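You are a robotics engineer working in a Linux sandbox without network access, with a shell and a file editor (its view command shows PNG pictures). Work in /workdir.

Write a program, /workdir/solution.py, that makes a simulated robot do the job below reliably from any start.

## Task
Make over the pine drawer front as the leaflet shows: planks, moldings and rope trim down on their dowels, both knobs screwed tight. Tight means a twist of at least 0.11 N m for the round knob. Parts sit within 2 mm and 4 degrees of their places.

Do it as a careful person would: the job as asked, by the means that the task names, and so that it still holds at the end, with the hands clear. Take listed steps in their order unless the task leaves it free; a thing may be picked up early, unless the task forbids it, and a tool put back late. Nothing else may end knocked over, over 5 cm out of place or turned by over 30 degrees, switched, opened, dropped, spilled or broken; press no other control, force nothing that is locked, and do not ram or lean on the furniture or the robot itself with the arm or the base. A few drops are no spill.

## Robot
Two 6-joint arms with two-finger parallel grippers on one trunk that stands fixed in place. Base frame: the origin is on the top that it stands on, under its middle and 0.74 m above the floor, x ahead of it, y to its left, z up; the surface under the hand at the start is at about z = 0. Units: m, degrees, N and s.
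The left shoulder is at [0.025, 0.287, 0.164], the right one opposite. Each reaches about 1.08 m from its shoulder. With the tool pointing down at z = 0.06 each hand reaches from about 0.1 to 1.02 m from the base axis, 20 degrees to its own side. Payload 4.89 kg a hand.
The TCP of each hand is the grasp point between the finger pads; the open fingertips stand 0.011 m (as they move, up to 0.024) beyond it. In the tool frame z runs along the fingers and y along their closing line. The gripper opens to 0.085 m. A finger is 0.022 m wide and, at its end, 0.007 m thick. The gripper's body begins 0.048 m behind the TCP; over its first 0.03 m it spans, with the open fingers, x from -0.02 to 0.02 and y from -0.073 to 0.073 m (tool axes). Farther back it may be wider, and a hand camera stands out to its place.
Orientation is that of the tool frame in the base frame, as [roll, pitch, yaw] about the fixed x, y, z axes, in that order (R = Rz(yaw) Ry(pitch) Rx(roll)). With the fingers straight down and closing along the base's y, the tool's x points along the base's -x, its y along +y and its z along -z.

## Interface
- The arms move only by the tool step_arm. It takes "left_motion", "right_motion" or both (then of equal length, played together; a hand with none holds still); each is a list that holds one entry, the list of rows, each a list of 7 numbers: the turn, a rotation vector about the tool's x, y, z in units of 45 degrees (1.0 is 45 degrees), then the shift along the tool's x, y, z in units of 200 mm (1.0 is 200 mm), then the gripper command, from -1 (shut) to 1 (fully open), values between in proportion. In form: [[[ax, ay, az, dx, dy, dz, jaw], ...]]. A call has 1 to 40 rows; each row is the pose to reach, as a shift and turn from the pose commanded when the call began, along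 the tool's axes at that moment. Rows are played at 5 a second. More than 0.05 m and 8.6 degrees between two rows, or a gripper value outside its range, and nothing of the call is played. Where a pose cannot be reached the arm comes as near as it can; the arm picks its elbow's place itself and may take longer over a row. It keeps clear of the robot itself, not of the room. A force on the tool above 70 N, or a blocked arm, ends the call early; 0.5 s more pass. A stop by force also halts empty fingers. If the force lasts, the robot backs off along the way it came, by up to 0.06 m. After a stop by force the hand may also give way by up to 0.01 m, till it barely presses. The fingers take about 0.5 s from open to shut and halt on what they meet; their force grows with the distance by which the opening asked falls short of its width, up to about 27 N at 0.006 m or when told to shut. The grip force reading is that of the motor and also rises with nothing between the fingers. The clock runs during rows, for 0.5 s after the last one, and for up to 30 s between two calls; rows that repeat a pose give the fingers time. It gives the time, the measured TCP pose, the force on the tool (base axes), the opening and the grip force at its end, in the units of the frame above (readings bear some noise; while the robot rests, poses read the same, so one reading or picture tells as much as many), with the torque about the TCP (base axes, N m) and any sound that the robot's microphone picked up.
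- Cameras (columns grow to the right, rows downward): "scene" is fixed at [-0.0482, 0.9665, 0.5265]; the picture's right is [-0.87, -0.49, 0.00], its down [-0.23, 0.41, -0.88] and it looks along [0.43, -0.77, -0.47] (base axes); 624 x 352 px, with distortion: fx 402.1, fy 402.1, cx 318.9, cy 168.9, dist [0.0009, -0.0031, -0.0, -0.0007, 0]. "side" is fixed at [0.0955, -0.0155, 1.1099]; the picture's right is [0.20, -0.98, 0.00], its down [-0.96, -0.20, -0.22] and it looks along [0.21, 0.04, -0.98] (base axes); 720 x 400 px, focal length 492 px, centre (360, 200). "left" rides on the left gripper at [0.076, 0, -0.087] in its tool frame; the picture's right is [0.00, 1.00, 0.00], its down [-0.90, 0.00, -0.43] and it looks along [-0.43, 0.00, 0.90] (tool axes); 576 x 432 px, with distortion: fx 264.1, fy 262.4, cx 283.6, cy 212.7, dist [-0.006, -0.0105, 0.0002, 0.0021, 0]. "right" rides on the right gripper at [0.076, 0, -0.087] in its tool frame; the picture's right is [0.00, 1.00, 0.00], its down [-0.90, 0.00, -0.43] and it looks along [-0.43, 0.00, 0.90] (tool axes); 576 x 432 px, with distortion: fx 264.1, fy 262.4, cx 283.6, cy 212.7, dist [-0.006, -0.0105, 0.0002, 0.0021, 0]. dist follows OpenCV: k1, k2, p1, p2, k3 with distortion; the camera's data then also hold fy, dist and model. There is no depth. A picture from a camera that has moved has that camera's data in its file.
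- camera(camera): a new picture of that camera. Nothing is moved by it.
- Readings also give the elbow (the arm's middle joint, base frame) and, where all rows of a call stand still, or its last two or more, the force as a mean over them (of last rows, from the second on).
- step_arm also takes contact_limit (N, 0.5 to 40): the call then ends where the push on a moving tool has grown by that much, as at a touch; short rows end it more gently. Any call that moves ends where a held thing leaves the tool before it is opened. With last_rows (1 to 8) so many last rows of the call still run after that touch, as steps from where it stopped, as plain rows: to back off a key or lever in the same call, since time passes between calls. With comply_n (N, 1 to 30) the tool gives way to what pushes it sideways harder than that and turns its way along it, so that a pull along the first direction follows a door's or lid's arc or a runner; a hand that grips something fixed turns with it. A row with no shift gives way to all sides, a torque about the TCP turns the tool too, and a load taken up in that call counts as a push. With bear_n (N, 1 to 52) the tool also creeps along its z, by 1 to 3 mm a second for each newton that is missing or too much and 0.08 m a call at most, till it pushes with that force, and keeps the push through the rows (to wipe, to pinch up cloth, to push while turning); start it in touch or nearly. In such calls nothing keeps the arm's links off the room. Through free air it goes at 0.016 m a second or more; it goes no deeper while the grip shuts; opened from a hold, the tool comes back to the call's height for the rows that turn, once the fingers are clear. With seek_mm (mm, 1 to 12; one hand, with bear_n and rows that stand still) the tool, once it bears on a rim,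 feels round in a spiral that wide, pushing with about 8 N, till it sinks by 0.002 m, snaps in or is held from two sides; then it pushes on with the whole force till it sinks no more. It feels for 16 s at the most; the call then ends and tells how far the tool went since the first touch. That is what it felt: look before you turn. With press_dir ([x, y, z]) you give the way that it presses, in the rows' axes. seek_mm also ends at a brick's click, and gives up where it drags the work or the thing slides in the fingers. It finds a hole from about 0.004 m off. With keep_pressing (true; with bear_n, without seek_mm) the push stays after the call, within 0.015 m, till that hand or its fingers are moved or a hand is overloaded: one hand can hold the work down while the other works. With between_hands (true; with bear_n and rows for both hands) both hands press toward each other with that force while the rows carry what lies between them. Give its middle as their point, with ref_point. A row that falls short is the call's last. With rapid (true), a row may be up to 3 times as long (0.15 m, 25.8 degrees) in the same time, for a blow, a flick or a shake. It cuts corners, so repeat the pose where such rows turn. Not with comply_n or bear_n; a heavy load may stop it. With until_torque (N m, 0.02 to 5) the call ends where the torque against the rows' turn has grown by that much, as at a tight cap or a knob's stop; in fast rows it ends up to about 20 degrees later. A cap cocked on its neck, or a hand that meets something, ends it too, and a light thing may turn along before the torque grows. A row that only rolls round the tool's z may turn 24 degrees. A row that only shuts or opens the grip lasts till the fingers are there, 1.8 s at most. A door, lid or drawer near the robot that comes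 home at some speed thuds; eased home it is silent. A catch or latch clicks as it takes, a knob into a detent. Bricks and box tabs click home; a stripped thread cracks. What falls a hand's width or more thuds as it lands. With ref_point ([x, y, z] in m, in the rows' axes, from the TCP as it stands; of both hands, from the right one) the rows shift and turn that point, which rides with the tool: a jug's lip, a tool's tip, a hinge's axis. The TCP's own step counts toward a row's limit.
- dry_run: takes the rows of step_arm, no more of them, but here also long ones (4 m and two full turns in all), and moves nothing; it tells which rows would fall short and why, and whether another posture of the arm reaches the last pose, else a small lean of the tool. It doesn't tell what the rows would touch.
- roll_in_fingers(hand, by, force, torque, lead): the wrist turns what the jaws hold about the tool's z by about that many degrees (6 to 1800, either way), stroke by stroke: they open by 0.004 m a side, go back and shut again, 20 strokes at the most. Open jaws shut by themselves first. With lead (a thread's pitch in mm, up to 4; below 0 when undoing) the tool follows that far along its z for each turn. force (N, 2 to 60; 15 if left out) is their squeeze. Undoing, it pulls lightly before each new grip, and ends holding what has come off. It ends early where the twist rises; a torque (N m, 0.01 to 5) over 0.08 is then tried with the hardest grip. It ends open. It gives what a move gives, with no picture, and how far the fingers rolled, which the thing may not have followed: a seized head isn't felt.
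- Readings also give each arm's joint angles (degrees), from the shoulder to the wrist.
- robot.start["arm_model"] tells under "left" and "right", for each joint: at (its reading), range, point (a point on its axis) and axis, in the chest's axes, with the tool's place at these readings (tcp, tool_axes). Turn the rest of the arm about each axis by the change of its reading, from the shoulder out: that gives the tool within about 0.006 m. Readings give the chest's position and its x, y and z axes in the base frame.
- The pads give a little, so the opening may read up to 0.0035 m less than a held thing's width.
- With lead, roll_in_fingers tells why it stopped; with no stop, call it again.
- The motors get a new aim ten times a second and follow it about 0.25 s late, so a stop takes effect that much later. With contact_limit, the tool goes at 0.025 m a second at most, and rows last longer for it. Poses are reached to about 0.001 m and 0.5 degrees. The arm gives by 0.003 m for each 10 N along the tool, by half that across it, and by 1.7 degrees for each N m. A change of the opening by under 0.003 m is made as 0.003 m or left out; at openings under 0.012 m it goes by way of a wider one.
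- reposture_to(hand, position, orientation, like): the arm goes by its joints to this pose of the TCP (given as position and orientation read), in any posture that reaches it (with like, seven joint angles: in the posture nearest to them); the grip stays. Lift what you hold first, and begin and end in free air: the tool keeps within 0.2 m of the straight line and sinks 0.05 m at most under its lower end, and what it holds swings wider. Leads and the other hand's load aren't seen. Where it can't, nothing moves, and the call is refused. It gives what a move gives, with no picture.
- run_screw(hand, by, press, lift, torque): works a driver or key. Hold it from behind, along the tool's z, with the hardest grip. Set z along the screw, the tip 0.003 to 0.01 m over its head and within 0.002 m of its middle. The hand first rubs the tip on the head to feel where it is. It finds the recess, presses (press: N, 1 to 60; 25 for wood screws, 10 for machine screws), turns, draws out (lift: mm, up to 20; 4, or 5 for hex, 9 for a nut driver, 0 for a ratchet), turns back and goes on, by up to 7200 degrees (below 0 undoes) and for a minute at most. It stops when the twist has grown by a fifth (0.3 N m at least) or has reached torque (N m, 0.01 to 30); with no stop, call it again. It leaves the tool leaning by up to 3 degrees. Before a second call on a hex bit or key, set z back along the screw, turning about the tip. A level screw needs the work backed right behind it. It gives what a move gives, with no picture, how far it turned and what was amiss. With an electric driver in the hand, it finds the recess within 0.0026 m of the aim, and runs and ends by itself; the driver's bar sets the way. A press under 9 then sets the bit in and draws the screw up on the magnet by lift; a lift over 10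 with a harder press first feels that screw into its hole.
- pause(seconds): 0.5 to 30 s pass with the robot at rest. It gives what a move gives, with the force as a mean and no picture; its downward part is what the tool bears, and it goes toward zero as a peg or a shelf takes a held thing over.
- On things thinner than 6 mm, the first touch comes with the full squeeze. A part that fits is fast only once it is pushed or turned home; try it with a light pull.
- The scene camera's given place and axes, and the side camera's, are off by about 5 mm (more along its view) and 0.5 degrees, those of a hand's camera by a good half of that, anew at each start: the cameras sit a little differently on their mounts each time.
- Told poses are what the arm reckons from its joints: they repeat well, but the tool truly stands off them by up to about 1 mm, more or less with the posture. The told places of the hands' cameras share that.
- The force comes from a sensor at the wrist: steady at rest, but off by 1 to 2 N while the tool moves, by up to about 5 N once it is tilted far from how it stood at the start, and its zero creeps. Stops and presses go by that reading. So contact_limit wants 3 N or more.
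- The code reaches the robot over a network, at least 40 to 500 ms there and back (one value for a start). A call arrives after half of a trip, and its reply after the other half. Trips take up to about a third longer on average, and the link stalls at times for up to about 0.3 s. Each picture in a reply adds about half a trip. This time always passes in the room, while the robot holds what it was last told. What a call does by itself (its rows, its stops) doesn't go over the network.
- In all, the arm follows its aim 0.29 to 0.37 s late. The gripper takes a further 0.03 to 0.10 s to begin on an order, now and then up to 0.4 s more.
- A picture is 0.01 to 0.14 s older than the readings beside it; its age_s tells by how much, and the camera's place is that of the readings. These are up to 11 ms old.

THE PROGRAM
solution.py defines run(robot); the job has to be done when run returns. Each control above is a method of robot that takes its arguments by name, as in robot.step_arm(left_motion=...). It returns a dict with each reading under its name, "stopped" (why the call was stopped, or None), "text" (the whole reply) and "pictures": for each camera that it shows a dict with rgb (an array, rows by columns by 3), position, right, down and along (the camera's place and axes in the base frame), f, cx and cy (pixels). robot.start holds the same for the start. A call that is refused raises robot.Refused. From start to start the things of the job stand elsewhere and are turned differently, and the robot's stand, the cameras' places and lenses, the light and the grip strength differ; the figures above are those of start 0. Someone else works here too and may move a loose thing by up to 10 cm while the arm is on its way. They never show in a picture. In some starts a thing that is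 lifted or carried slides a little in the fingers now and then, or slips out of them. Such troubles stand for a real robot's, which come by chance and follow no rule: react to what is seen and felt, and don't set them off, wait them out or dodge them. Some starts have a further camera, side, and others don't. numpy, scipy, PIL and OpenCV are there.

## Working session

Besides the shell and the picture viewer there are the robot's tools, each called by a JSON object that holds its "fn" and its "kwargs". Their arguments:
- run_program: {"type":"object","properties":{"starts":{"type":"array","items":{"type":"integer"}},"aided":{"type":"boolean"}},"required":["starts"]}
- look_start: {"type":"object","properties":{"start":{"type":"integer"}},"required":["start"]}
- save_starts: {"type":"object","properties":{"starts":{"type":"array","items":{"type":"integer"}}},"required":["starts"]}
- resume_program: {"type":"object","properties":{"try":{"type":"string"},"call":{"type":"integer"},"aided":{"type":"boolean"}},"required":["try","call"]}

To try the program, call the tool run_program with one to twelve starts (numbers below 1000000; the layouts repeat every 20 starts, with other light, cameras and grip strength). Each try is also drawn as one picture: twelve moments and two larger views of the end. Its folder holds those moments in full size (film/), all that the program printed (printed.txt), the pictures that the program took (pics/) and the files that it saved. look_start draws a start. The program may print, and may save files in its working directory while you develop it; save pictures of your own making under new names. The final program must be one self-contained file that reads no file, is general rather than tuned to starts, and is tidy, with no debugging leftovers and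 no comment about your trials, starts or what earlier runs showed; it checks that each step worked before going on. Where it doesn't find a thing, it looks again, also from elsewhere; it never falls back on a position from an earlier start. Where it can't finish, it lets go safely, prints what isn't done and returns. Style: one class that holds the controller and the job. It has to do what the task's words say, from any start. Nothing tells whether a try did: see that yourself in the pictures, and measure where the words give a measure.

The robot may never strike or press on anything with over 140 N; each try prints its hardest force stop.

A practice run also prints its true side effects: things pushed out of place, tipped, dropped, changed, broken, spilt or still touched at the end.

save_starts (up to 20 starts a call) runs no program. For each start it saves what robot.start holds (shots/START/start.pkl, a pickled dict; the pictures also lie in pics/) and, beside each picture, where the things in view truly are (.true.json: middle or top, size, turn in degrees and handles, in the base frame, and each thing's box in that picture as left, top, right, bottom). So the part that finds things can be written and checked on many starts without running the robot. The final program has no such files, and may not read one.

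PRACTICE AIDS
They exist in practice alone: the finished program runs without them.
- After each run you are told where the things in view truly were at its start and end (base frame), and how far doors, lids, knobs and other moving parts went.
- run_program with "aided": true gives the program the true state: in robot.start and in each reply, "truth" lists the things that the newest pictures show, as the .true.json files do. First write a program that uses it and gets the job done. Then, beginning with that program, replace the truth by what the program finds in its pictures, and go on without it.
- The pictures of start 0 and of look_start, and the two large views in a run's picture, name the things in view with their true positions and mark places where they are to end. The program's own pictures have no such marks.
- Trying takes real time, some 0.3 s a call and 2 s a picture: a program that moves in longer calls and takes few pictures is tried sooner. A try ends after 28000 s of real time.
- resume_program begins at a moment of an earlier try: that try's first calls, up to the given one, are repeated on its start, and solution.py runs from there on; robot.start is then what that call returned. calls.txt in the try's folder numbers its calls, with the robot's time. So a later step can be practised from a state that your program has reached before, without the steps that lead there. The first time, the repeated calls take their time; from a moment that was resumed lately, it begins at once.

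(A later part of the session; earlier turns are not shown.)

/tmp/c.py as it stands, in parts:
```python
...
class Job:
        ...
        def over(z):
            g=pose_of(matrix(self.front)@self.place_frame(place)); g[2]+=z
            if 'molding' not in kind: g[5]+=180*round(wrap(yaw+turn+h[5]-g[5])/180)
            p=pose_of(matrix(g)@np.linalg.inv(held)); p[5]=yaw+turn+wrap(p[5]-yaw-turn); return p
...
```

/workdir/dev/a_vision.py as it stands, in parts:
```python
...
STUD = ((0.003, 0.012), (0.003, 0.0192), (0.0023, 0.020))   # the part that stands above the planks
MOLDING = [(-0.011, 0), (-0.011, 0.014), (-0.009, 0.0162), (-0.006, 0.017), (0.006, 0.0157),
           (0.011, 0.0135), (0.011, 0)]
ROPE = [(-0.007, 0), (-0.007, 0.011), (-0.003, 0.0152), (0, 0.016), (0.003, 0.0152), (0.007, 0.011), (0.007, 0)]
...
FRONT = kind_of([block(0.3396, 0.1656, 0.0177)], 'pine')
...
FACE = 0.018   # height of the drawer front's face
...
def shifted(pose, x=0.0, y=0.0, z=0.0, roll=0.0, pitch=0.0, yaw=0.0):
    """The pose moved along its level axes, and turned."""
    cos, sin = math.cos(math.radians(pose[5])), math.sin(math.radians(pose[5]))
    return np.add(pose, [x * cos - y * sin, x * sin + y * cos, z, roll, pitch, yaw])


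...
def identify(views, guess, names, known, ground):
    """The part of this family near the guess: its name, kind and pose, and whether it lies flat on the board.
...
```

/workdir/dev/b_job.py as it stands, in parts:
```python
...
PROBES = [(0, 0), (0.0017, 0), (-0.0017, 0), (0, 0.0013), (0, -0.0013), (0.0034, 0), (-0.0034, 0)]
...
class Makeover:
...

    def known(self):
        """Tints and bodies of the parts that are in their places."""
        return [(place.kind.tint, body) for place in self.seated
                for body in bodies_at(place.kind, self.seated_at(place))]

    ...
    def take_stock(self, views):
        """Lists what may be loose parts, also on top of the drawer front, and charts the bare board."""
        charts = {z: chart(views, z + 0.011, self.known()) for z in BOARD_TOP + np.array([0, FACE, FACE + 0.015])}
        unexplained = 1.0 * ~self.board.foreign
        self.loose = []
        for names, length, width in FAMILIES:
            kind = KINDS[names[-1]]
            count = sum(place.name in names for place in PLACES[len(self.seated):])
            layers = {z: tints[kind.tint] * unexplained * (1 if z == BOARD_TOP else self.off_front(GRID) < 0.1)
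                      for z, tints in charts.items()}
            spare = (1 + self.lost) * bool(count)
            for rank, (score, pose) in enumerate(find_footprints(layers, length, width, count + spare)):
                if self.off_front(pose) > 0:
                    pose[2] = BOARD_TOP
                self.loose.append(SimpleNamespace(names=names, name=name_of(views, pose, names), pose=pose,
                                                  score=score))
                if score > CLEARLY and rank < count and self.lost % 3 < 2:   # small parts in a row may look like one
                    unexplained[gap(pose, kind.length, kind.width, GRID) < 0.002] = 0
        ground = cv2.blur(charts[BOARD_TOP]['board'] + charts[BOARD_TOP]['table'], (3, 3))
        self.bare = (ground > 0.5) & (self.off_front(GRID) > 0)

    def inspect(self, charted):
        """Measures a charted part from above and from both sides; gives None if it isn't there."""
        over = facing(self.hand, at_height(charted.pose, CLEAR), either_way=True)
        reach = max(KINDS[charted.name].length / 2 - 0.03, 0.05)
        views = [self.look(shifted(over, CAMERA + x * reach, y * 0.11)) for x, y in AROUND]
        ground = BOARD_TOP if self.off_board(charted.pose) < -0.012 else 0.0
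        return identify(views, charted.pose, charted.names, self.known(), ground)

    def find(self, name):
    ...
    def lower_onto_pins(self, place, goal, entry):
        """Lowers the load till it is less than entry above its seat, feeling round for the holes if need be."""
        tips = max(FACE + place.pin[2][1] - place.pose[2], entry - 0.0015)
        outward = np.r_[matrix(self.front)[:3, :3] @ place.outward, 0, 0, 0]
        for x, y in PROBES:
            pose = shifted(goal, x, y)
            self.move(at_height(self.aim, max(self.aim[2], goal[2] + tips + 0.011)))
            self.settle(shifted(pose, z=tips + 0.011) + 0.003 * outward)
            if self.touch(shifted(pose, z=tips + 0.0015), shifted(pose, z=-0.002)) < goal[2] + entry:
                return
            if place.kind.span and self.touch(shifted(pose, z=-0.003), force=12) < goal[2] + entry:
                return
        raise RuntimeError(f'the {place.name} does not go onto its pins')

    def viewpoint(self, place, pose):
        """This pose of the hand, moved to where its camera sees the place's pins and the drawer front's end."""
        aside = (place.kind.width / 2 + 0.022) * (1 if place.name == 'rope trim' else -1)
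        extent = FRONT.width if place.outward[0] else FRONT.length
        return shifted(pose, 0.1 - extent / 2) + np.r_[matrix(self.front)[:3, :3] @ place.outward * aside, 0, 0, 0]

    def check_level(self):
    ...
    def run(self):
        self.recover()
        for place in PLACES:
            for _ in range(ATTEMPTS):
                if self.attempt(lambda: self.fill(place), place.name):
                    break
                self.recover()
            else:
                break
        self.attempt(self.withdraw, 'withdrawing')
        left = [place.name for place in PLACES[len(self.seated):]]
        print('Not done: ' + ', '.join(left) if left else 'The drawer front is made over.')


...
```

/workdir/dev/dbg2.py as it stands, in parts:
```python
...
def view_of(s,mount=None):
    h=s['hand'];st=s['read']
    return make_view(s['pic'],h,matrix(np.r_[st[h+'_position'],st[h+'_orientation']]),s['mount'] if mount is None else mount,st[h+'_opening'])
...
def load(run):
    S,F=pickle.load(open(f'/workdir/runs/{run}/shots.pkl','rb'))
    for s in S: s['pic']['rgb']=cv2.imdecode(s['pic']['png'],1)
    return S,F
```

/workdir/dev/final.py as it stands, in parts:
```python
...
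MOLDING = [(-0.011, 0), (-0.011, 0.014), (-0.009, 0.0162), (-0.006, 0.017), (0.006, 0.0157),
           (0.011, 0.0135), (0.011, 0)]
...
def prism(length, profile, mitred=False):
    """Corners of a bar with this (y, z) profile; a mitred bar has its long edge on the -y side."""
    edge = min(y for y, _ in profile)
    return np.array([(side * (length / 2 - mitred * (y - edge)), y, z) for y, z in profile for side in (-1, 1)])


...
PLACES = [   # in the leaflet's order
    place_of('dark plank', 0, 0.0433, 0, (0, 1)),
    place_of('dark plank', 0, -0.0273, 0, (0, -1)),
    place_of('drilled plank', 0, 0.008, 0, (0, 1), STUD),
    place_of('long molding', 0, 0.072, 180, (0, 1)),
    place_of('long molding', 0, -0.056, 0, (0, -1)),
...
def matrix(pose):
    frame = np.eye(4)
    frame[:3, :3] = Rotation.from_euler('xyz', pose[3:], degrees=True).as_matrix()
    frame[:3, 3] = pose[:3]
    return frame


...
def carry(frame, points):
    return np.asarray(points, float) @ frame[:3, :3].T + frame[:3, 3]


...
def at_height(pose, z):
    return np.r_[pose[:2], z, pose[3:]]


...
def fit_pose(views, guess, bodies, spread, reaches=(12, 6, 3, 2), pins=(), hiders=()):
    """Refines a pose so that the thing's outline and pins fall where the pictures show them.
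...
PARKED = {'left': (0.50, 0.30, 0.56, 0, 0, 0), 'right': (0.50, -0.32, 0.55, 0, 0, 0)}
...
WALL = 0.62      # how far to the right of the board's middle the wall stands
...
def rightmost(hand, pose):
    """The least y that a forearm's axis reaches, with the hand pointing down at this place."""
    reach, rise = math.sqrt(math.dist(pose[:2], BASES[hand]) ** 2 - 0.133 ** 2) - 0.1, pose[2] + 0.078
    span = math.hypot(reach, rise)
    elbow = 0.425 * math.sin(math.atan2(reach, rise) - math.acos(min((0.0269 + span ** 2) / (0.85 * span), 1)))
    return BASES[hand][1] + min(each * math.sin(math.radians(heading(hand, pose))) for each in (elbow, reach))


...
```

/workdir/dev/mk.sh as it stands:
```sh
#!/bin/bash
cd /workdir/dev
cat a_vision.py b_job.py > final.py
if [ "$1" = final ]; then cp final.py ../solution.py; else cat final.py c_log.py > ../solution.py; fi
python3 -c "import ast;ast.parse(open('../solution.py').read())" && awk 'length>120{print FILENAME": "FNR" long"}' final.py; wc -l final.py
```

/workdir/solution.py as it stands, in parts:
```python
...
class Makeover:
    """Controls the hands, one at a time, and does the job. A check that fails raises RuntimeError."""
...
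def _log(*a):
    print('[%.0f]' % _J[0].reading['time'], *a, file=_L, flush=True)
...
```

```bash
cd /workdir/dev; cat > t35.py <<'EOF'
from dbg2 import *
import glob,os,sys,collections
from multiprocessing import Pool
P={'old':MOLDING,
   'new':[(-0.011, 0), (-0.011, 0.0158), (-0.006, 0.017), (0.006, 0.0157), (0.011, 0.0135), (0.011, 0)],
   'new2':[(-0.011, 0), (-0.011, 0.0158), (-0.006, 0.017), (0.006, 0.0150), (0.011, 0.012), (0.011, 0)]}
def one(run):
    S,F=load(run); out=[]
    for f in F:
        if 'guess' not in f: continue
        B=f['bodies']
        if len(B)==1 and len(B[0])==14 and abs(np.ptp(B[0][:,1])-0.022)<1e-4 and len(f['views'])==6 and f['spread'][2]==0:
            V=[view_of(S[i]) for i in f['views']]; L=np.ptp(B[0][:,0])
            for k,p in P.items():
                g=fit_pose(V,f['pose'],[prism(L,p,True)],f['spread'],(4,2,2))
                if k=='old' and g.ends<0.6: break
                out.append((('loose %.2f'%L,k),*(g.change[[0,1]]*1e3),g.change[5],g.share,g.ends,g.bias))
        elif len(B)>=5 and np.ptp(B[0][:,1])>0.1 and len(f['views'])==1 and len(f['a'])>2 and len(f['a'][2]):
            V=[view_of(S[i]) for i in f['views']]; n=len(B)-1
            for k,p in P.items():
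                if k=='new2': continue
                BB=B[:4]+[carry(matrix(pl.pose),prism(pl.kind.length,p,True)) for pl in PLACES[3:n]]
                g=fit_pose(V,f['guess'],BB,f['spread'],*f['a'])
                out.append((('front %d'%n,k),*(g.change[[0,1]]*1e3),g.change[5],g.share,g.pins,g.bias))
    return out
if __name__=='__main__':
    runs=[os.path.basename(r) for r in glob.glob('/workdir/runs/029_*')+glob.glob('/workdir/runs/031_*')]
    T=collections.defaultdict(list)
    for o in sum(Pool(4).map(one,runs),[]): T[o[0]].append(o[1:])
    for k in sorted(T): A=np.array(T[k]); print(k,len(A),A.mean(0).round(2),A.std(0).round(2))
EOF
python3 t35.py
```

```text
('front 4', 'new') 20 [-0.   -0.38  0.    1.    4.   -0.06] [0.23 0.24 0.06 0.   0.   0.35]
('front 4', 'old') 20 [-0.31  0.12  0.02  1.    3.95 -0.94] [0.23 0.26 0.06 0.   0.22 0.37]
('front 5', 'new') 20 [ 0.21 -0.38  0.04  0.96  2.35 -0.19] [0.18 0.32 0.05 0.05 0.48 0.35]
('front 5', 'old') 20 [ 0.45 -0.21  0.06  0.96  2.15 -0.69] [0.16 0.38 0.05 0.07 0.48 0.27]
('front 6', 'new') 20 [ 0.11 -0.41  0.02  0.98  2.45 -0.23] [0.17 0.3  0.06 0.04 0.5  0.32]
('front 6', 'old') 20 [-0.09 -0.26  0.    0.96  2.45 -0.67] [0.18 0.37 0.07 0.05 0.5  0.34]
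('front 7', 'new') 21 [-0.29  0.08 -0.08  0.95  0.81 -0.77] [0.33 0.44 0.16 0.03 0.39 0.27]
('front 7', 'old') 21 [-0.29  0.49 -0.29  0.93  0.86 -1.6 ] [0.32 0.57 0.19 0.04 0.35 0.34]
('loose 0.15', 'new') 41 [ 0.01  0.19 -0.01  0.96  0.96 -0.19] [0.07 0.11 0.08 0.03 0.04 0.14]
('loose 0.15', 'new2') 41 [ 0.01  0.24 -0.01  0.92  0.93 -0.25] [0.07 0.13 0.09 0.04 0.04 0.15]
('loose 0.15', 'old') 41 [ 0.    0.   -0.    0.94  0.96 -0.42] [0.01 0.   0.   0.05 0.04 0.11]
('loose 0.34', 'new') 45 [-0.01  0.27  0.    0.96  0.92 -0.13] [0.06 0.16 0.03 0.03 0.06 0.13]
('loose 0.34', 'new2') 45 [-0.    0.36  0.01  0.95  0.92 -0.26] [0.09 0.18 0.03 0.03 0.07 0.15]
('loose 0.34', 'old') 45 [ 0.    0.   -0.    0.96  0.93 -0.46] [0.   0.   0.   0.03 0.07 0.18]
```

```bash
cd /workdir/dev; cp a_vision.py a_vision_v3.py; cp b_job.py b_job_v3.py; python3 - <<'EOF'
def sub(f,a,b):
    s=open(f).read(); assert s.count(a)==1,(f,a,s.count(a)); open(f,'w').write(s.replace(a,b))
sub('a_vision.py','''MOLDING = [(-0.011, 0), (-0.011, 0.014), (-0.009, 0.0162), (-0.006, 0.017), (0.006, 0.0157),
           (0.011, 0.0135), (0.011, 0)]''','''MOLDING = [(-0.011, 0), (-0.011, 0.0158), (-0.006, 0.017), (0.006, 0.0157), (0.011, 0.0135), (0.011, 0)]''')
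sub('b_job.py','''        aside = (place.kind.width / 2 + 0.022) * (1 if place.name == 'rope trim' else -1)
        extent = FRONT.width if place.outward[0] else FRONT.length
        return shifted(pose, 0.1 - extent / 2) + np.r_[matrix(self.front)[:3, :3] @ place.outward * aside, 0, 0, 0]
''','''        extent = FRONT.width if place.outward[0] else FRONT.length
        return shifted(pose, 0.1 - extent / 2) - 0.04 * self.outward(place)
''')
sub('b_job.py','''        tips = max(FACE + place.pin[2][1] - place.pose[2], entry - 0.0015)
        outward = np.r_[matrix(self.front)[:3, :3] @ place.outward, 0, 0, 0]
        for x, y in PROBES:
            pose = shifted(goal, x, y)
''','''        tips, outward = FACE + place.pin[2][1] - place.pose[2], self.outward(place)
        probes = [shifted(goal, x, y) for x, y in PROBES]
        if entry > tips:   # it is let go above its pins, so only its neighbour can be in the way
            tips, probes = entry - 0.0015, [goal + step * outward for step in (0, 0.0008, 0.0016)]
        for pose in probes:
''')
sub('b_job.py','''    def known(self):
''','''    def outward(self, place):
        return np.r_[matrix(self.front)[:3, :3] @ place.outward, 0, 0, 0]

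    def wanted(self):
        """Names of the parts that are not yet in their places."""
        return [place.name for place in PLACES[len(self.seated):]]

    def known(self):
''')
sub('b_job.py','''            count = sum(place.name in names for place in PLACES[len(self.seated):])
''','''            count = sum(name in names for name in self.wanted())
''')
sub('b_job.py','''        return identify(views, charted.pose, charted.names, self.known(), ground)
''','''        names = [name for name in charted.names if name in self.wanted()]
        return identify(views, charted.pose, names, self.known(), ground)
''')
sub('b_job.py','''        left = [place.name for place in PLACES[len(self.seated):]]
        print('Not done: ' + ', '.join(left) if left else 'The drawer front is made over.')
''','''        print('Not done: ' + ', '.join(self.wanted()) if self.wanted() else 'The drawer front is made over.')
''')
EOF
./mk.sh; grep -n "set_bar rope" ../runs/029_start10{1,4}/log.txt ../runs/031_start11{3,5,7}/log.txt
```

```text
1345 final.py
../runs/029_start101/log.txt:189:[635] > set_bar rope trim call 376
../runs/029_start104/log.txt:218:[829] > set_bar rope trim call 428
../runs/031_start113/log.txt:188:[805] > set_bar rope trim call 374
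../runs/031_start115/log.txt:189:[697] > set_bar rope trim call 367
../runs/031_start117/log.txt:248:[823] > set_bar rope trim call 466
../runs/031_start117/log.txt:315:[1098] > set_bar rope trim call 604
```

```bash
cd /workdir/dev; cat > ex14.py <<'EOF'

_lop = Makeover.lower_onto_pins
_MISS = [1]
def _lop2(self, place, goal, entry):
    if place.name == 'rope trim' and _MISS[0]:
        _MISS[0] -= 1
        a = self.robot.rng.choice([-1, 1]) * self.robot.rng.uniform(0.002, 0.004)
        goal = shifted(goal, a); _log('  injected miss %.1f' % (a * 1e3))
    return _lop(self, place, goal, entry)
Makeover.lower_onto_pins = _lop2
EOF
./mk.sh; cat ex14.py >> ../solution.py
```

```text
1345 final.py
```

{"fn": "run_program", "kwargs": {"starts": [61,64,67,73,75,78], "aided": true}}

```text
start 61: the program ran to its end; ended at 1363 s after 596 calls; force stops 0; side effects: none; picture: runs/033_start61/film.png
truly, at the start (base frame, m): pine drawer front middle [0.297, 0.081, 0.028], turned -93.0 degrees; long molding middle [0.427, 0.074, 0.018], turned -93.0 degrees; long molding middle [0.481, 0.072, 0.018], turned 87.0 degrees; short molding middle [0.28, -0.138, 0.018], turned 177.0 degrees; short molding middle [0.277, -0.194, 0.018], turned -3.0 degrees; drilled plank middle [0.365, 0.373, 0.015], turned -3.0 degrees; dark plank middle [0.361, 0.306, 0.015], turned -3.0 degrees; dark plank middle [0.368, 0.44, 0.015], turned -3.0 degrees; rope trim middle [0.344, -0.267, 0.017], turned -3.0 degrees; round knob middle [0.415, -0.145, 0.026], turned -93.0 degrees; round knob middle [0.412, -0.207, 0.026], turned -93.0 degrees; drawer front leaflet middle [0.673, 0.071, 0.133], turned -90.0 degrees; drawer front work board middle [0.361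, 0.078, 0.005], turned -93.0 degrees
truly, at the end (base frame, m): pine drawer front middle [0.294, 0.079, 0.028], turned -93.0 degrees; long molding middle [0.367, 0.075, 0.036], turned 87.0 degrees; long molding middle [0.238, 0.082, 0.036], turned -93.0 degrees; short molding middle [0.311, 0.238, 0.036], turned 177.0 degrees; short molding middle [0.294, -0.08, 0.036], turned -3.0 degrees; drilled plank middle [0.302, 0.079, 0.033], turned -93.0 degrees; dark plank middle [0.267, 0.081, 0.033], turned -93.0 degrees; dark plank middle [0.337, 0.077, 0.033], turned -93.0 degrees; rope trim middle [0.219, 0.084, 0.035], turned 87.0 degrees; round knob middle [0.307, 0.164, 0.056], turned -157.0 degrees; round knob middle [0.298, -0.006, 0.056], turned 11.0 degrees
rope trim: the rope trim is not down
rope trim: the rope trim is not down
rope trim: the fingers had no room beside the rope trim
The drawer front is made over.

start 64: the program ran to its end; ended at 1735 s after 721 calls; force stops 0; side effects: none; picture: runs/033_start64/film.png
truly, at the start (base frame, m): pine drawer front middle [0.325, 0.022, 0.028], turned -91.0 degrees; long molding middle [0.456, 0.021, 0.018], turned -91.0 degrees; long molding middle [0.509, 0.02, 0.018], turned 89.0 degrees; short molding middle [0.318, -0.198, 0.018], turned 179.0 degrees; short molding middle [0.317, -0.253, 0.018], turned -1.0 degrees; drilled plank middle [0.382, 0.317, 0.015], turned -1.0 degrees; dark plank middle [0.381, 0.25, 0.015], turned -1.0 degrees; dark plank middle [0.382, 0.384, 0.015], turned -1.0 degrees; rope trim middle [0.386, -0.324, 0.017], turned -1.0 degrees; round knob middle [0.453, -0.199, 0.026], turned -91.0 degrees; round knob middle [0.452, -0.261,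 0.026], turned -91.0 degrees; drawer front leaflet middle [0.684, 0.039, 0.133], turned -90.0 degrees; drawer front work board middle [0.39, 0.021, 0.005], turned -91.0 degrees
truly, at the end (base frame, m): pine drawer front middle [0.322, 0.02, 0.028], turned -91.0 degrees; long molding middle [0.394, 0.019, 0.036], turned 89.0 degrees; long molding middle [0.266, 0.021, 0.036], turned -91.0 degrees; short molding middle [0.327, -0.139, 0.036], turned -1.0 degrees; short molding middle [0.333, 0.179, 0.036], turned 179.0 degrees; drilled plank middle [0.33, 0.02, 0.033], turned -91.0 degrees; dark plank middle [0.365, 0.019, 0.033], turned -91.0 degrees; dark plank middle [0.295, 0.021, 0.033], turned -91.0 degrees; rope trim middle [0.247, 0.021, 0.035], turned -91.0 degrees; round knob middle [0.331, 0.105, 0.056], turned -160.0 degrees; round knob middle [0.328, -0.065, 0.056], turned -101.0 degrees
rope trim: the rope trim is not down
rope trim: the rope trim is not down
rope trim: the fingers had no room beside the rope trim
rope trim: the rope trim lay askew and is laid flat first
knob: the knob has moved
The drawer front is made over.

start 67: the program ran to its end; ended at 1491 s after 631 calls; force stops 0; side effects: none; picture: runs/033_start67/film.png
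truly, at the start (base frame, m): pine drawer front middle [0.272, 0.076, 0.028], turned -90.0 degrees; long molding middle [0.403, 0.076, 0.018], turned -90.0 degrees; long molding middle [0.449, 0.057, 0.018], turned 93.0 degrees; short molding middle [0.267, -0.144, 0.018], turned -180.0 degrees; short molding middle [0.267, -0.199, 0.018], turned 0.0 degrees; drilled plank middle [0.325, 0.371, 0.015], turned 0.0 degrees; dark plank middle [0.325, 0.304, 0.015], turned 0.0 degrees; dark plank middle [0.325, 0.438, 0.015], turned 0.0 degrees; rope trim middle [0.337, -0.269, 0.017], turned 0.0 degrees; round knob middle [0.402, -0.144, 0.026], turned -90.0 degrees; round knob middle [0.417, -0.204, 0.026], turned -69.0 degrees; drawer front leaflet middle [0.628, 0.069, 0.133], turned -90.0 degrees; drawer front work board middle [0.337, 0.076, 0.005], turned -90.0 degrees
truly, at the end (base frame, m): pine drawer front middle [0.269, 0.076, 0.028], turned -91.0 degrees; long molding middle [0.213, 0.077, 0.036], turned -91.0 degrees; long molding middle [0.341, 0.075, 0.036], turned 90.0 degrees; short molding middle [0.279, 0.236, 0.036], turned 179.0 degrees; short molding middle [0.276, -0.083, 0.036], turned -1.0 degrees; drilled plank middle [0.277, 0.077, 0.033], turned -91.0 degrees; dark plank middle [0.312, 0.076, 0.033], turned -90.0 degrees; dark plank middle [0.242, 0.077, 0.033], turned -91.0 degrees; rope trim middle [0.194, 0.077, 0.035], turned 90.0 degrees; round knob middle [0.278, 0.161, 0.056], turned 10.0 degrees; round knob middle [0.277, -0.009, 0.056], turned -39.0 degrees
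rope trim: the rope trim is not down
rope trim: the rope trim is not down
rope trim: the rope trim has moved
rope trim: the fingers had no room beside the rope trim
withdrawing: stopped in row 4 (right hand): the arm was blocked (forearm on something outside); the commanded pose is now the measured one
rope trim: stopped in row 2 (right hand): the arm was blocked; the commanded pose is now the measured one
withdrawing: stopped in row 3 (right hand): the arm was blocked; the commanded pose is now the measured one
The drawer front is made over.

start 73: the program ran to its end; ended at 1668 s after 727 calls; force stops 0; side effects: none; picture: runs/033_start73/film.png
truly, at the start (base frame, m): pine drawer front middle [0.254, 0.02, 0.028], turned -90.0 degrees; long molding middle [0.384, 0.02, 0.018], turned -90.0 degrees; long molding middle [0.438, 0.021, 0.018], turned 90.0 degrees; short molding middle [0.249, -0.2, 0.018], turned -180.0 degrees; short molding middle [0.249, -0.255, 0.018], turned 0.0 degrees; drilled plank middle [0.306, 0.315, 0.015], turned 0.0 degrees; dark plank middle [0.306, 0.248, 0.015], turned 0.0 degrees; dark plank middle [0.306, 0.382, 0.015], turned 0.0 degrees; rope trim middle [0.319, -0.325, 0.017], turned 0.0 degrees; round knob middle [0.384, -0.2, 0.026], turned -90.0 degrees; round knob middle [0.384, -0.262, 0.026], turned -90.0 degrees; drawer front leaflet middle [0.632, -0.068, 0.133], turned -90.0 degrees; drawer front work board middle [0.319, 0.02, 0.005], turned -90.0 degrees
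truly, at the end (base frame, m): pine drawer front middle [0.251, 0.019, 0.028], turned -90.0 degrees; long molding middle [0.323, 0.018, 0.036], turned 90.0 degrees; long molding middle [0.194, 0.019, 0.036], turned -90.0 degrees; short molding middle [0.259, -0.141, 0.036], turned 0.0 degrees; short molding middle [0.259, 0.178, 0.036], turned 180.0 degrees; drilled plank middle [0.259, 0.019, 0.033], turned -90.0 degrees; dark plank middle [0.223, 0.019, 0.033], turned -90.0 degrees; dark plank middle [0.294, 0.018, 0.033], turned -90.0 degrees; rope trim middle [0.175, 0.019, 0.035], turned -90.0 degrees; round knob middle [0.259, -0.066, 0.056], turned -79.0 degrees; round knob middle [0.259, 0.104, 0.056], turned -126.0 degrees
drilled plank: stopped in row 4 (left hand): the held thing left the tool; the commanded pose is now the measured one
rope trim: the rope trim is not down
rope trim: the rope trim is not down
rope trim: the fingers had no room beside the rope trim
rope trim: the rope trim lay askew and is laid flat first
The drawer front is made over.

start 75: the program ran to its end; ended at 1578 s after 692 calls; force stops 0; side effects: none; picture: runs/033_start75/film.png
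truly, at the start (base frame, m): pine drawer front middle [0.315, 0.073, 0.028], turned -91.0 degrees; long molding middle [0.446, 0.07, 0.018], turned -91.0 degrees; long molding middle [0.499, 0.069, 0.018], turned 89.0 degrees; short molding middle [0.306, -0.147, 0.018], turned 179.0 degrees; short molding middle [0.287, -0.198, 0.018], turned -170.0 degrees; drilled plank middle [0.373, 0.367, 0.015], turned -1.0 degrees; dark plank middle [0.372, 0.3, 0.015], turned -1.0 degrees; dark plank middle [0.374, 0.434, 0.015], turned -1.0 degrees; rope trim middle [0.374, -0.273, 0.017], turned -1.0 degrees; round knob middle [0.441, -0.15, 0.026], turned -91.0 degrees; round knob middle [0.44, -0.212, 0.026], turned -91.0 degrees; drawer front leaflet middle [0.682, 0.076, 0.133], turned -90.0 degrees; drawer front work board middle [0.38, 0.071, 0.005], turned -91.0 degrees
truly, at the end (base frame, m): pine drawer front middle [0.312, 0.073, 0.028], turned -92.0 degrees; long molding middle [0.384, 0.07, 0.036], turned 88.0 degrees; long molding middle [0.256, 0.074, 0.036], turned -92.0 degrees; short molding middle [0.316, -0.087, 0.036], turned -1.0 degrees; short molding middle [0.324, 0.231, 0.036], turned 178.0 degrees; drilled plank middle [0.32, 0.072, 0.033], turned -91.0 degrees; dark plank middle [0.355, 0.071, 0.033], turned -91.0 degrees; dark plank middle [0.285, 0.073, 0.033], turned -92.0 degrees; rope trim middle [0.237, 0.075, 0.035], turned 89.0 degrees; round knob middle [0.322, 0.157, 0.056], turned -158.0 degrees; round knob middle [0.318, -0.013, 0.056], turned -130.0 degrees
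rope trim: the rope trim is not down
rope trim: the rope trim is not down
rope trim: the fingers had no room beside the rope trim
rope trim: the fingers had no room beside the rope trim
rope trim: the rope trim is not down
rope trim: the fingers had no room beside the rope trim
The drawer front is made over.

start 78: the program ran to its end; ended at 1565 s after 670 calls; force stops 0; side effects: none; picture: runs/033_start78/film.png
truly, at the start (base frame, m): pine drawer front middle [0.296, -0.025, 0.028], turned -90.0 degrees; long molding middle [0.427, -0.024, 0.018], turned -90.0 degrees; long molding middle [0.48, -0.024, 0.018], turned 90.0 degrees; short molding middle [0.293, -0.245, 0.018], turned -180.0 degrees; short molding middle [0.294, -0.301, 0.018], turned 0.0 degrees; drilled plank middle [0.347, 0.27, 0.015], turned 0.0 degrees; dark plank middle [0.347, 0.203, 0.015], turned 0.0 degrees; dark plank middle [0.346, 0.337, 0.015], turned 0.0 degrees; rope trim middle [0.364, -0.37, 0.017], turned 0.0 degrees; round knob middle [0.428, -0.244, 0.026], turned -90.0 degrees; round knob middle [0.429, -0.306, 0.026], turned -90.0 degrees; drawer front leaflet middle [0.673, -0.008, 0.133], turned -93.0 degrees; drawer front work board middle [0.361, -0.025, 0.005], turned -90.0 degrees
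truly, at the end (base frame, m): pine drawer front middle [0.292, -0.028, 0.028], turned -90.0 degrees; long molding middle [0.365, -0.028, 0.036], turned 90.0 degrees; long molding middle [0.236, -0.028, 0.036], turned -90.0 degrees; short molding middle [0.3, 0.131, 0.036], turned 180.0 degrees; short molding middle [0.301, -0.187, 0.036], turned 0.0 degrees; drilled plank middle [0.301, -0.028, 0.033], turned -90.0 degrees; dark plank middle [0.265, -0.028, 0.033], turned -90.0 degrees; dark plank middle [0.336, -0.028, 0.033], turned -90.0 degrees; rope trim middle [0.217, -0.028, 0.035], turned 90.0 degrees; round knob middle [0.301, 0.057, 0.056], turned -133.0 degrees; round knob middle [0.3, -0.113, 0.056], turned -57.0 degrees
rope trim: stopped in row 4 (right hand): the held thing left the tool; the commanded pose is now the measured one
rope trim: the rope trim is not down
rope trim: the rope trim lay askew and is laid flat first
knob: the drawer front is not where it was
The drawer front is made over.
```

```bash
cd /workdir; awk '/injected/{f=1} /=== fill knob/{f=0} f' runs/033_start67/log.txt | grep -v "stock \(knob\|short\|dark\|drilled\)" | cut -c1-200
```

```text
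[669]   injected miss -2.7
[674]   touch above end 15.1 stopped [196.6, 73.6, 68.1, -0.1, 0.0, 90.0] off [0.3, 0.0] [-0.8, 1.1, 0.3] 0.0137
[674] > let_go call 374
[676] > press_home rope trim call 376
[683]   touch above end 13.7 stopped [196.3, 16.9, 73.5, -0.2, 0.1, 90.0] off [-0.0, 0.4] [-0.8, 0.7, 1.4] 0.0
[688]   touch above end 13.6 stopped [196.8, 136.8, 73.4, 0.2, 0.0, 90.0] off [0.5, 0.3] [-0.4, 0.7, 1.1] 0.0
[693]   touch above end 13.7 stopped [196.3, 16.4, 73.5, 0.2, 0.0, 90.0] off [-0.0, -0.1] [-0.6, 1.0, 1.2] 0.0
[699]   touch above end 13.8 stopped [196.0, 136.4, 73.6, -0.4, 0.0, 90.0] off [-0.3, -0.1] [-0.7, 0.7, 0.8] 0.0
[700]   !! press_home the rope trim is not down
[700] > recover call 386
[706] === fill rope trim call 388 shot 98
[706] > survey call 388
[739]   fit [98, 99, 100, 101, 102, 103, 104, 105, 106, 107] chg [-0.4, -1.9, 0.0, 0.0, 0.0, 0.2] doubt [0.1, 0.1, 0.0] share 0.99 ends 0.99 pins 9 bias -0.31
[739]   stock rope trim [196.0, 76.0, 9.0, 0.0, 0.0, 89.2] 0.66
[739]   stock long molding [212.0, 50.0, 42.0, 0.0, 0.0, 81.5] 0.26
[739] > press_home rope trim call 409
[760]   touch above end 13.9 stopped [196.3, 136.9, 73.7, 0.1, 0.0, -90.0] off [-0.2, 0.5] [0.1, -0.2, 0.5] 0.0
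[765]   touch above end 14.0 stopped [196.9, 16.0, 73.8, -0.3, 0.0, -90.0] off [0.4, -0.4] [0.4, -0.1, 1.7] 0.0
[770]   touch above end 13.7 stopped [196.1, 136.0, 73.5, 0.1, -0.2, -90.1] off [-0.4, -0.4] [0.6, -0.3, 1.9] 0.0
[776]   touch above end 13.9 stopped [196.3, 17.1, 73.7, -0.2, 0.0, -90.0] off [-0.2, 0.7] [0.6, -0.6, 1.9] 0.0
[777]   !! press_home the rope trim is not down
[777] > find rope trim call 419
[791]   text 427 right hand out of reach, approached as far as the arm can: row 6 (row 6: the arm would meet the other arm; short by 0.013 m and 0.0 degrees)
[794]   text 429 right hand out of reach, approached as far as the arm can: row 1 (row 1: the arm would meet the other arm; short by 0.035 m and 0.0 degrees)
[795]   text 431 right hand out of reach, approached as far as the arm can: row 1 (row 1: the arm would meet the other arm; short by 0.029 m and 0.0 degrees)
[797]   fit [108, 109, 110, 111, 112, 113] chg [-0.4, -4.0, 0.0, 0.0, 0.0, 0.1] doubt [0.1, 0.0, 0.0] share 0.85 ends 0.44 pins 0 bias -0.80
[797]   identified [108, 109, 110, 111, 112, 113] ('rope trim', [200.0, 75.5, 17.0, 0.0, 0.0, 89.3], 'flat') truth ('rope trim', [0.197, 0.074, 0.042], 90.0, 0)
[797] > pick rope trim  call 432
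[802]   touch above end 31.0 stopped [200.5, 75.6, 67.7, 0.2, 0.2, 89.2] off [0.5, 0.1] [-0.8, 1.1, 0.9] 0.0259
[803] > check_unmoved rope trim call 435
[803]   fit [114] chg [0.0, 4.1, 0.0, 0.0, 0.0, 0.2] doubt [0.0, 0.1, 0.0] share 0.87 ends 0.00 pins 0 bias -2.09
[803]   !! check_unmoved the rope trim has moved
[803] > recover call 436
[808] === fill rope trim call 437 shot 115
[808] > survey call 437
[837]   fit [115, 116, 117, 118, 119, 120, 121, 122] chg [1.7, -1.0, 0.0, 0.0, 0.0, 0.2] doubt [0.1, 0.1, 0.0] share 0.98 ends 0.95 pins 5 bias -0.66
[837]   stock rope trim [194.0, 68.0, 9.0, 0.0, 0.0, 90.8] 0.65
[837]   stock long molding [446.0, 652.0, 9.0, 0.0, 0.0, 176.9] 0.27
[837] > find rope trim call 454
[863]   text 462 right hand out of reach, approached as far as the arm can: row 7 (row 7: the arm would meet the other arm; short by 0.038 m and 0.0 degrees)
[866]   text 464 right hand out of reach, approached as far as the arm can: row 1 (row 1: the arm would meet the other arm; short by 0.032 m and 0.0 degrees)
[868]   text 466 right hand out of reach, approached as far as the arm can: row 1 (row 1: the arm would meet the other arm; short by 0.032 m and 0.0 degrees)
[869]   fit [123, 124, 125, 126, 127, 128] chg [7.7, -6.2, 0.0, 0.0, 0.0, -1.5] doubt [0.1, 0.0, 0.0] share 0.88 ends 0.50 pins 0 bias -0.88
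[869]   identified [123, 124, 125, 126, 127, 128] ('rope trim', [200.1, 75.8, 17.0, 0.0, 0.0, 89.2], 'flat') truth ('rope trim', [0.197, 0.074, 0.042], 90.0, 0)
[869] > pick rope trim  call 467
[874]   touch above end 31.0 stopped [201.4, 76.8, 67.7, -0.3, 0.3, 89.5] off [1.3, 1.0] [-0.1, 0.9, 1.1] 0.0263
[875] > check_unmoved rope trim call 470
[879]   touch above end 31.1 stopped [199.5, 75.9, 68.1, 0.3, -0.2, 89.0] off [-0.6, 0.1] [-0.5, 1.2, 1.3] 0.0191
[880] > check_unmoved rope trim call 473
[885]   touch above end 30.8 stopped [201.4, 218.5, 67.5, -0.4, 0.2, 89.5] off [-0.6, -0.1] [-0.8, 1.0, 1.0] 0.0263
[886] > check_unmoved rope trim call 476
[891]   touch above end 31.0 stopped [198.1, -67.7, 67.7, 0.1, -0.1, 89.0] off [-0.1, -0.7] [-0.4, 1.4, 1.0] 0.0263
[893] > check_unmoved rope trim call 479
[893] > shove rope trim call 479
[897]   touch above end 0.1 free [190.1, -111.3, 36.9, 0.1, 0.2, 89.5] off [0.5, 0.8] [-0.8, 1.0, 0.2] 0.0
[900]   touch above end -0.1 stopped [189.7, -104.5, 38.8, 0.1, 0.1, 89.5] off [-0.9, -67.4] [-0.8, 0.9, 0.0] 0.0
[902]   !! pick the fingers had no room beside the rope trim
[902] > recover call 484
[903] === fill rope trim call 485 shot 129
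[903] > survey call 485
[905]   !! survey stopped in row 2 (right hand): the arm was blocked; the commanded pose is now the measured one
[905] > recover call 486
[907] === fill rope trim call 487 shot 129
[907] > survey call 487
[941]   fit [129, 130, 131, 132, 133, 134, 135, 136, 137, 138] chg [1.1, -1.7, 0.0, 0.0, 0.0, -0.1] doubt [0.1, 0.0, 0.0] share 1.00 ends 1.00 pins 9 bias -0.23
[941]   stock rope trim [196.0, 82.0, 9.0, 0.0, 0.0, 89.2] 0.64
[941]   stock long molding [212.0, 72.0, 42.0, 0.0, 0.0, 83.1] 0.25
[941] > press_home rope trim call 508
[964]   touch above end 6.9 stopped [197.2, 139.3, 66.7, 0.2, 0.0, -90.5] off [0.2, 0.0] [-0.1, 0.4, 1.4] 0.0
[970]   touch above end 6.8 stopped [196.9, 18.9, 66.6, -0.2, -0.2, -90.0] off [0.5, -0.4] [-0.1, 0.0, 1.9] 0.0
[974]   fit [139] chg [-0.0, 0.5, 0.0, 0.0, 0.0, 0.1] doubt [0.2, 0.1, 0.0] share 1.00 ends 0.00 pins 2 bias 0.32
```

```bash
cd /workdir; ls runs/033_start67/film; sed -n 478,490p runs/033_start67/calls.txt; cat runs/033_start67/printed.txt; for s in 61 64 73 75 78; do echo == $s; awk '/injected/{f=1} /=== fill knob/{f=0} f' runs/033_start$s/log.txt | grep -E "identified|shove|!!|held" | cut -c1-190 | sed 's/identified \[[^]]*\]/id/'; done; cd dev; python3 t33.py ../runs/033_* | grep -A2 -E "^(4|7)"
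```

```text
00_0s.png
01_41s.png
02_111s.png
03_162s.png
04_229s.png
05_320s.png
06_493s.png
07_673s.png
08_854s.png
09_1011s.png
10_1276s.png
11_1491s.png
478 891.4 s step_arm
479 892.6 s step_arm
480 894.7 s step_arm
481 897.4 s step_arm
482 898.6 s step_arm
483 900.2 s step_arm
484 901.5 s step_arm
485 903.0 s step_arm
486 905.1 s step_arm
487 907.2 s step_arm
488 911.0 s step_arm
489 911.4 s camera
490 914.0 s step_arm
rope trim: the rope trim is not down
rope trim: the rope trim is not down
rope trim: the rope trim has moved
rope trim: the fingers had no room beside the rope trim
withdrawing: stopped in row 4 (right hand): the arm was blocked (forearm on something outside); the commanded pose is now the measured one
rope trim: stopped in row 2 (right hand): the arm was blocked; the commanded pose is now the measured one
withdrawing: stopped in row 3 (right hand): the arm was blocked; the commanded pose is now the measured one
The drawer front is made over.
== 61
[659]   !! press_home the rope trim is not down
[730]   !! press_home the rope trim is not down
[750]   id ('rope trim', [223.0, 97.6, 37.4, -22.4, 0.8, 87.0], 'ASKEW') truth ('rope trim', [0.221, 0.081, 0.042], 87.0, 0)
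[782] > shove rope trim call 448
[793]   !! pick the fingers had no room beside the rope trim
== 64
[727]   !! press_home the rope trim is not down
[804]   !! press_home the rope trim is not down
[826]   id ('rope trim', [252.5, 26.3, 34.9, 17.9, -0.1, -90.4], 'ASKEW') truth ('rope trim', [0.25, 0.026, 0.042], 89.0, 0)
[862] > shove rope trim call 433
[874]   !! pick the fingers had no room beside the rope trim
[940]   id ('rope trim', [253.7, 95.9, 37.2, -66.0, -5.0, -90.8], 'ASKEW') truth ('rope trim', [0.253, 0.095, 0.041], 89.0, 5)
[976]   held [-142.4, 0.0, -23.8, 0.0, 0.0, 180.0] 0.0137
[1063]   id ('rope trim', [379.5, 294.2, 17.0, 0.0, 0.0, -0.2], 'flat') truth ('rope trim', [0.38, 0.295, 0.017], 0.0, 0)
[1079]   held [0.3, 0.0, -28.2, 0.0, -0.0, 0.0] 0.0137
== 73
[788]   !! press_home the rope trim is not down
[857]   !! press_home the rope trim is not down
[877]   id ('rope trim', [180.0, 16.9, 35.5, 19.3, 0.5, -90.1], 'ASKEW') truth ('rope trim', [0.178, 0.017, 0.042], 90.0, 0)
[912] > shove rope trim call 490
[925]   !! pick the fingers had no room beside the rope trim
[993]   id ('rope trim', [178.3, -50.3, 40.4, -10.1, -3.2, 89.7], 'ASKEW') truth ('rope trim', [0.178, -0.051, 0.041], 90.0, 4)
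[1026]   held [-142.8, 0.0, -30.6, -0.0, -0.0, 0.0] 0.0136
[1106]   id ('rope trim', [295.3, 226.8, 17.0, 0.0, 0.0, -0.2], 'flat') truth ('rope trim', [0.295, 0.227, 0.017], 0.0, 0)
[1121]   held [-0.2, 0.0, -28.6, -0.0, -0.0, -0.0] 0.0136
== 75
[660]   !! press_home the rope trim is not down
[731]   !! press_home the rope trim is not down
[751]   id ('rope trim', [239.8, 70.1, 38.9, 102.2, -0.3, -91.1], 'ASKEW') truth ('rope trim', [0.239, 0.071, 0.042], 89.0, 0)
[784] > shove rope trim call 441
[784]   !! pick the fingers had no room beside the rope trim
[847]   id ('rope trim', [237.6, 69.8, 38.9, -19.6, 0.1, -91.2], 'ASKEW') truth ('rope trim', [0.239, 0.071, 0.042], 89.0, 0)
[880] > shove rope trim call 484
[880]   !! pick the fingers had no room beside the rope trim
[951]   !! press_home the rope trim is not down
[971]   id ('rope trim', [240.7, 76.8, 36.3, 4.4, 0.2, -91.9], 'ASKEW') truth ('rope trim', [0.239, 0.071, 0.042], 89.0, 0)
[1002] > shove rope trim call 541
[1010]   !! pick the fingers had no room beside the rope trim
== 78
[819]   !! press_home the rope trim is not down
[888]   id ('rope trim', [221.2, -93.9, 45.6, -1.5, -0.3, 90.0], 'ASKEW') truth ('long molding', [0.24, -0.026, 0.036], -90.0, 0)
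[904]   held [0.2, 0.0, -31.8, -0.0, -0.0, 0.0] 0.008
[988]   id ('rope trim', [414.7, 23.9, 17.0, 0.0, 0.0, 89.9], 'flat') truth ('rope trim', [0.415, 0.024, 0.017], 90.0, 0)
[1004]   held [0.0, 0.0, -27.8, 0.0, 0.0, -0.0] 0.0136
4 long molding 6 extra touches []
   mean [ 0.08 -0.05 -0.03  1.    4.    0.15] sd [0.16 0.14 0.05 0.   0.   0.26] min pins 4.0 min share 1.0
   last [4.1, 4.2, 4.6, 5.1, 5.8, 7.2]
--
7 rope trim 9 extra touches []
   mean [-0.01 -0.03 -0.02  0.98  2.   -0.12] sd [0.24 0.53 0.13 0.03 0.   0.25] min pins 2.0 min share 0.91
   last [14.2, 14.3, 14.9, 15.0, 15.0, 15.0, 15.0, 15.1, 15.1]
```

View /workdir/runs/033_start67/film.png

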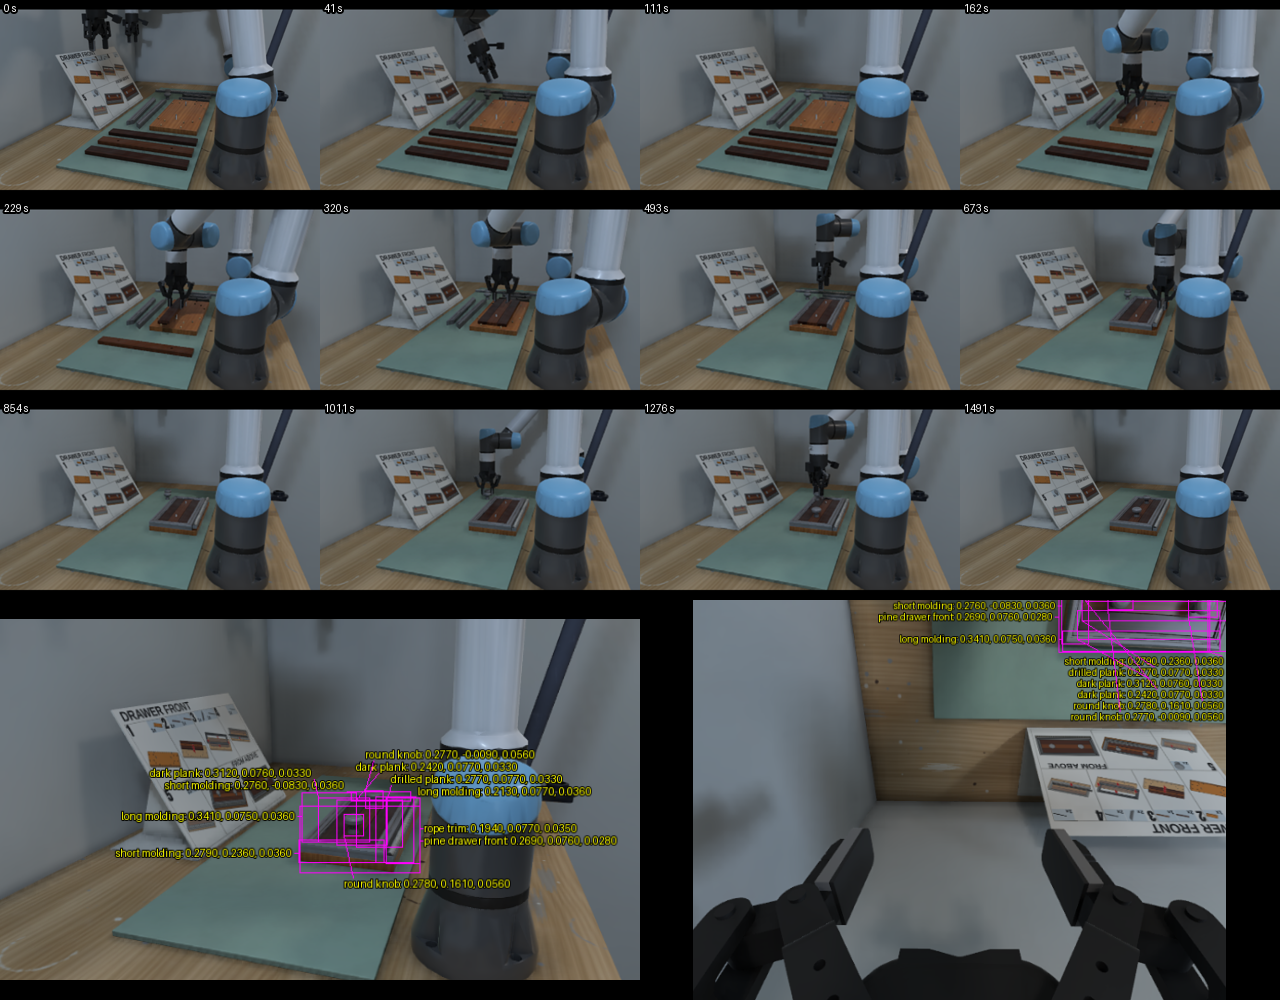

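```bash
cd /workdir/dev; python3 - <<'EOF'
from final import *
a=np.array([0.1897,-0.1045,0.11,0,0,0]); b=np.array(PARKED['right'])
print('wall',0.076-WALL,'limit',0.076-WALL+0.056)
for z in (0.037,0.069,0.11): print(z, round(rightmost('right',at_height(a,z)),3))
for p in np.linspace(a,b,18): print(p[:3].round(3), round(rightmost('right',p),3))
EOF
```

```text
wall -0.544 limit -0.48800000000000004
0.037 -0.439
0.069 -0.468
0.11 -0.496
[ 0.19  -0.104  0.11 ] -0.496
[ 0.208 -0.117  0.136] -0.507
[ 0.226 -0.13   0.162] -0.511
[ 0.244 -0.143  0.188] -0.51
[ 0.263 -0.155  0.214] -0.505
[ 0.281 -0.168  0.239] -0.496
[ 0.299 -0.181  0.265] -0.487
[ 0.317 -0.193  0.291] -0.476
[ 0.336 -0.206  0.317] -0.465
[ 0.354 -0.219  0.343] -0.455
[ 0.372 -0.231  0.369] -0.445
[ 0.39  -0.244  0.395] -0.437
[ 0.409 -0.257  0.421] -0.43
[ 0.427 -0.269  0.446] -0.425
[ 0.445 -0.282  0.472] -0.421
[ 0.463 -0.295  0.498] -0.426
[ 0.482 -0.307  0.524] -0.435
[ 0.5  -0.32  0.55] -0.445
```

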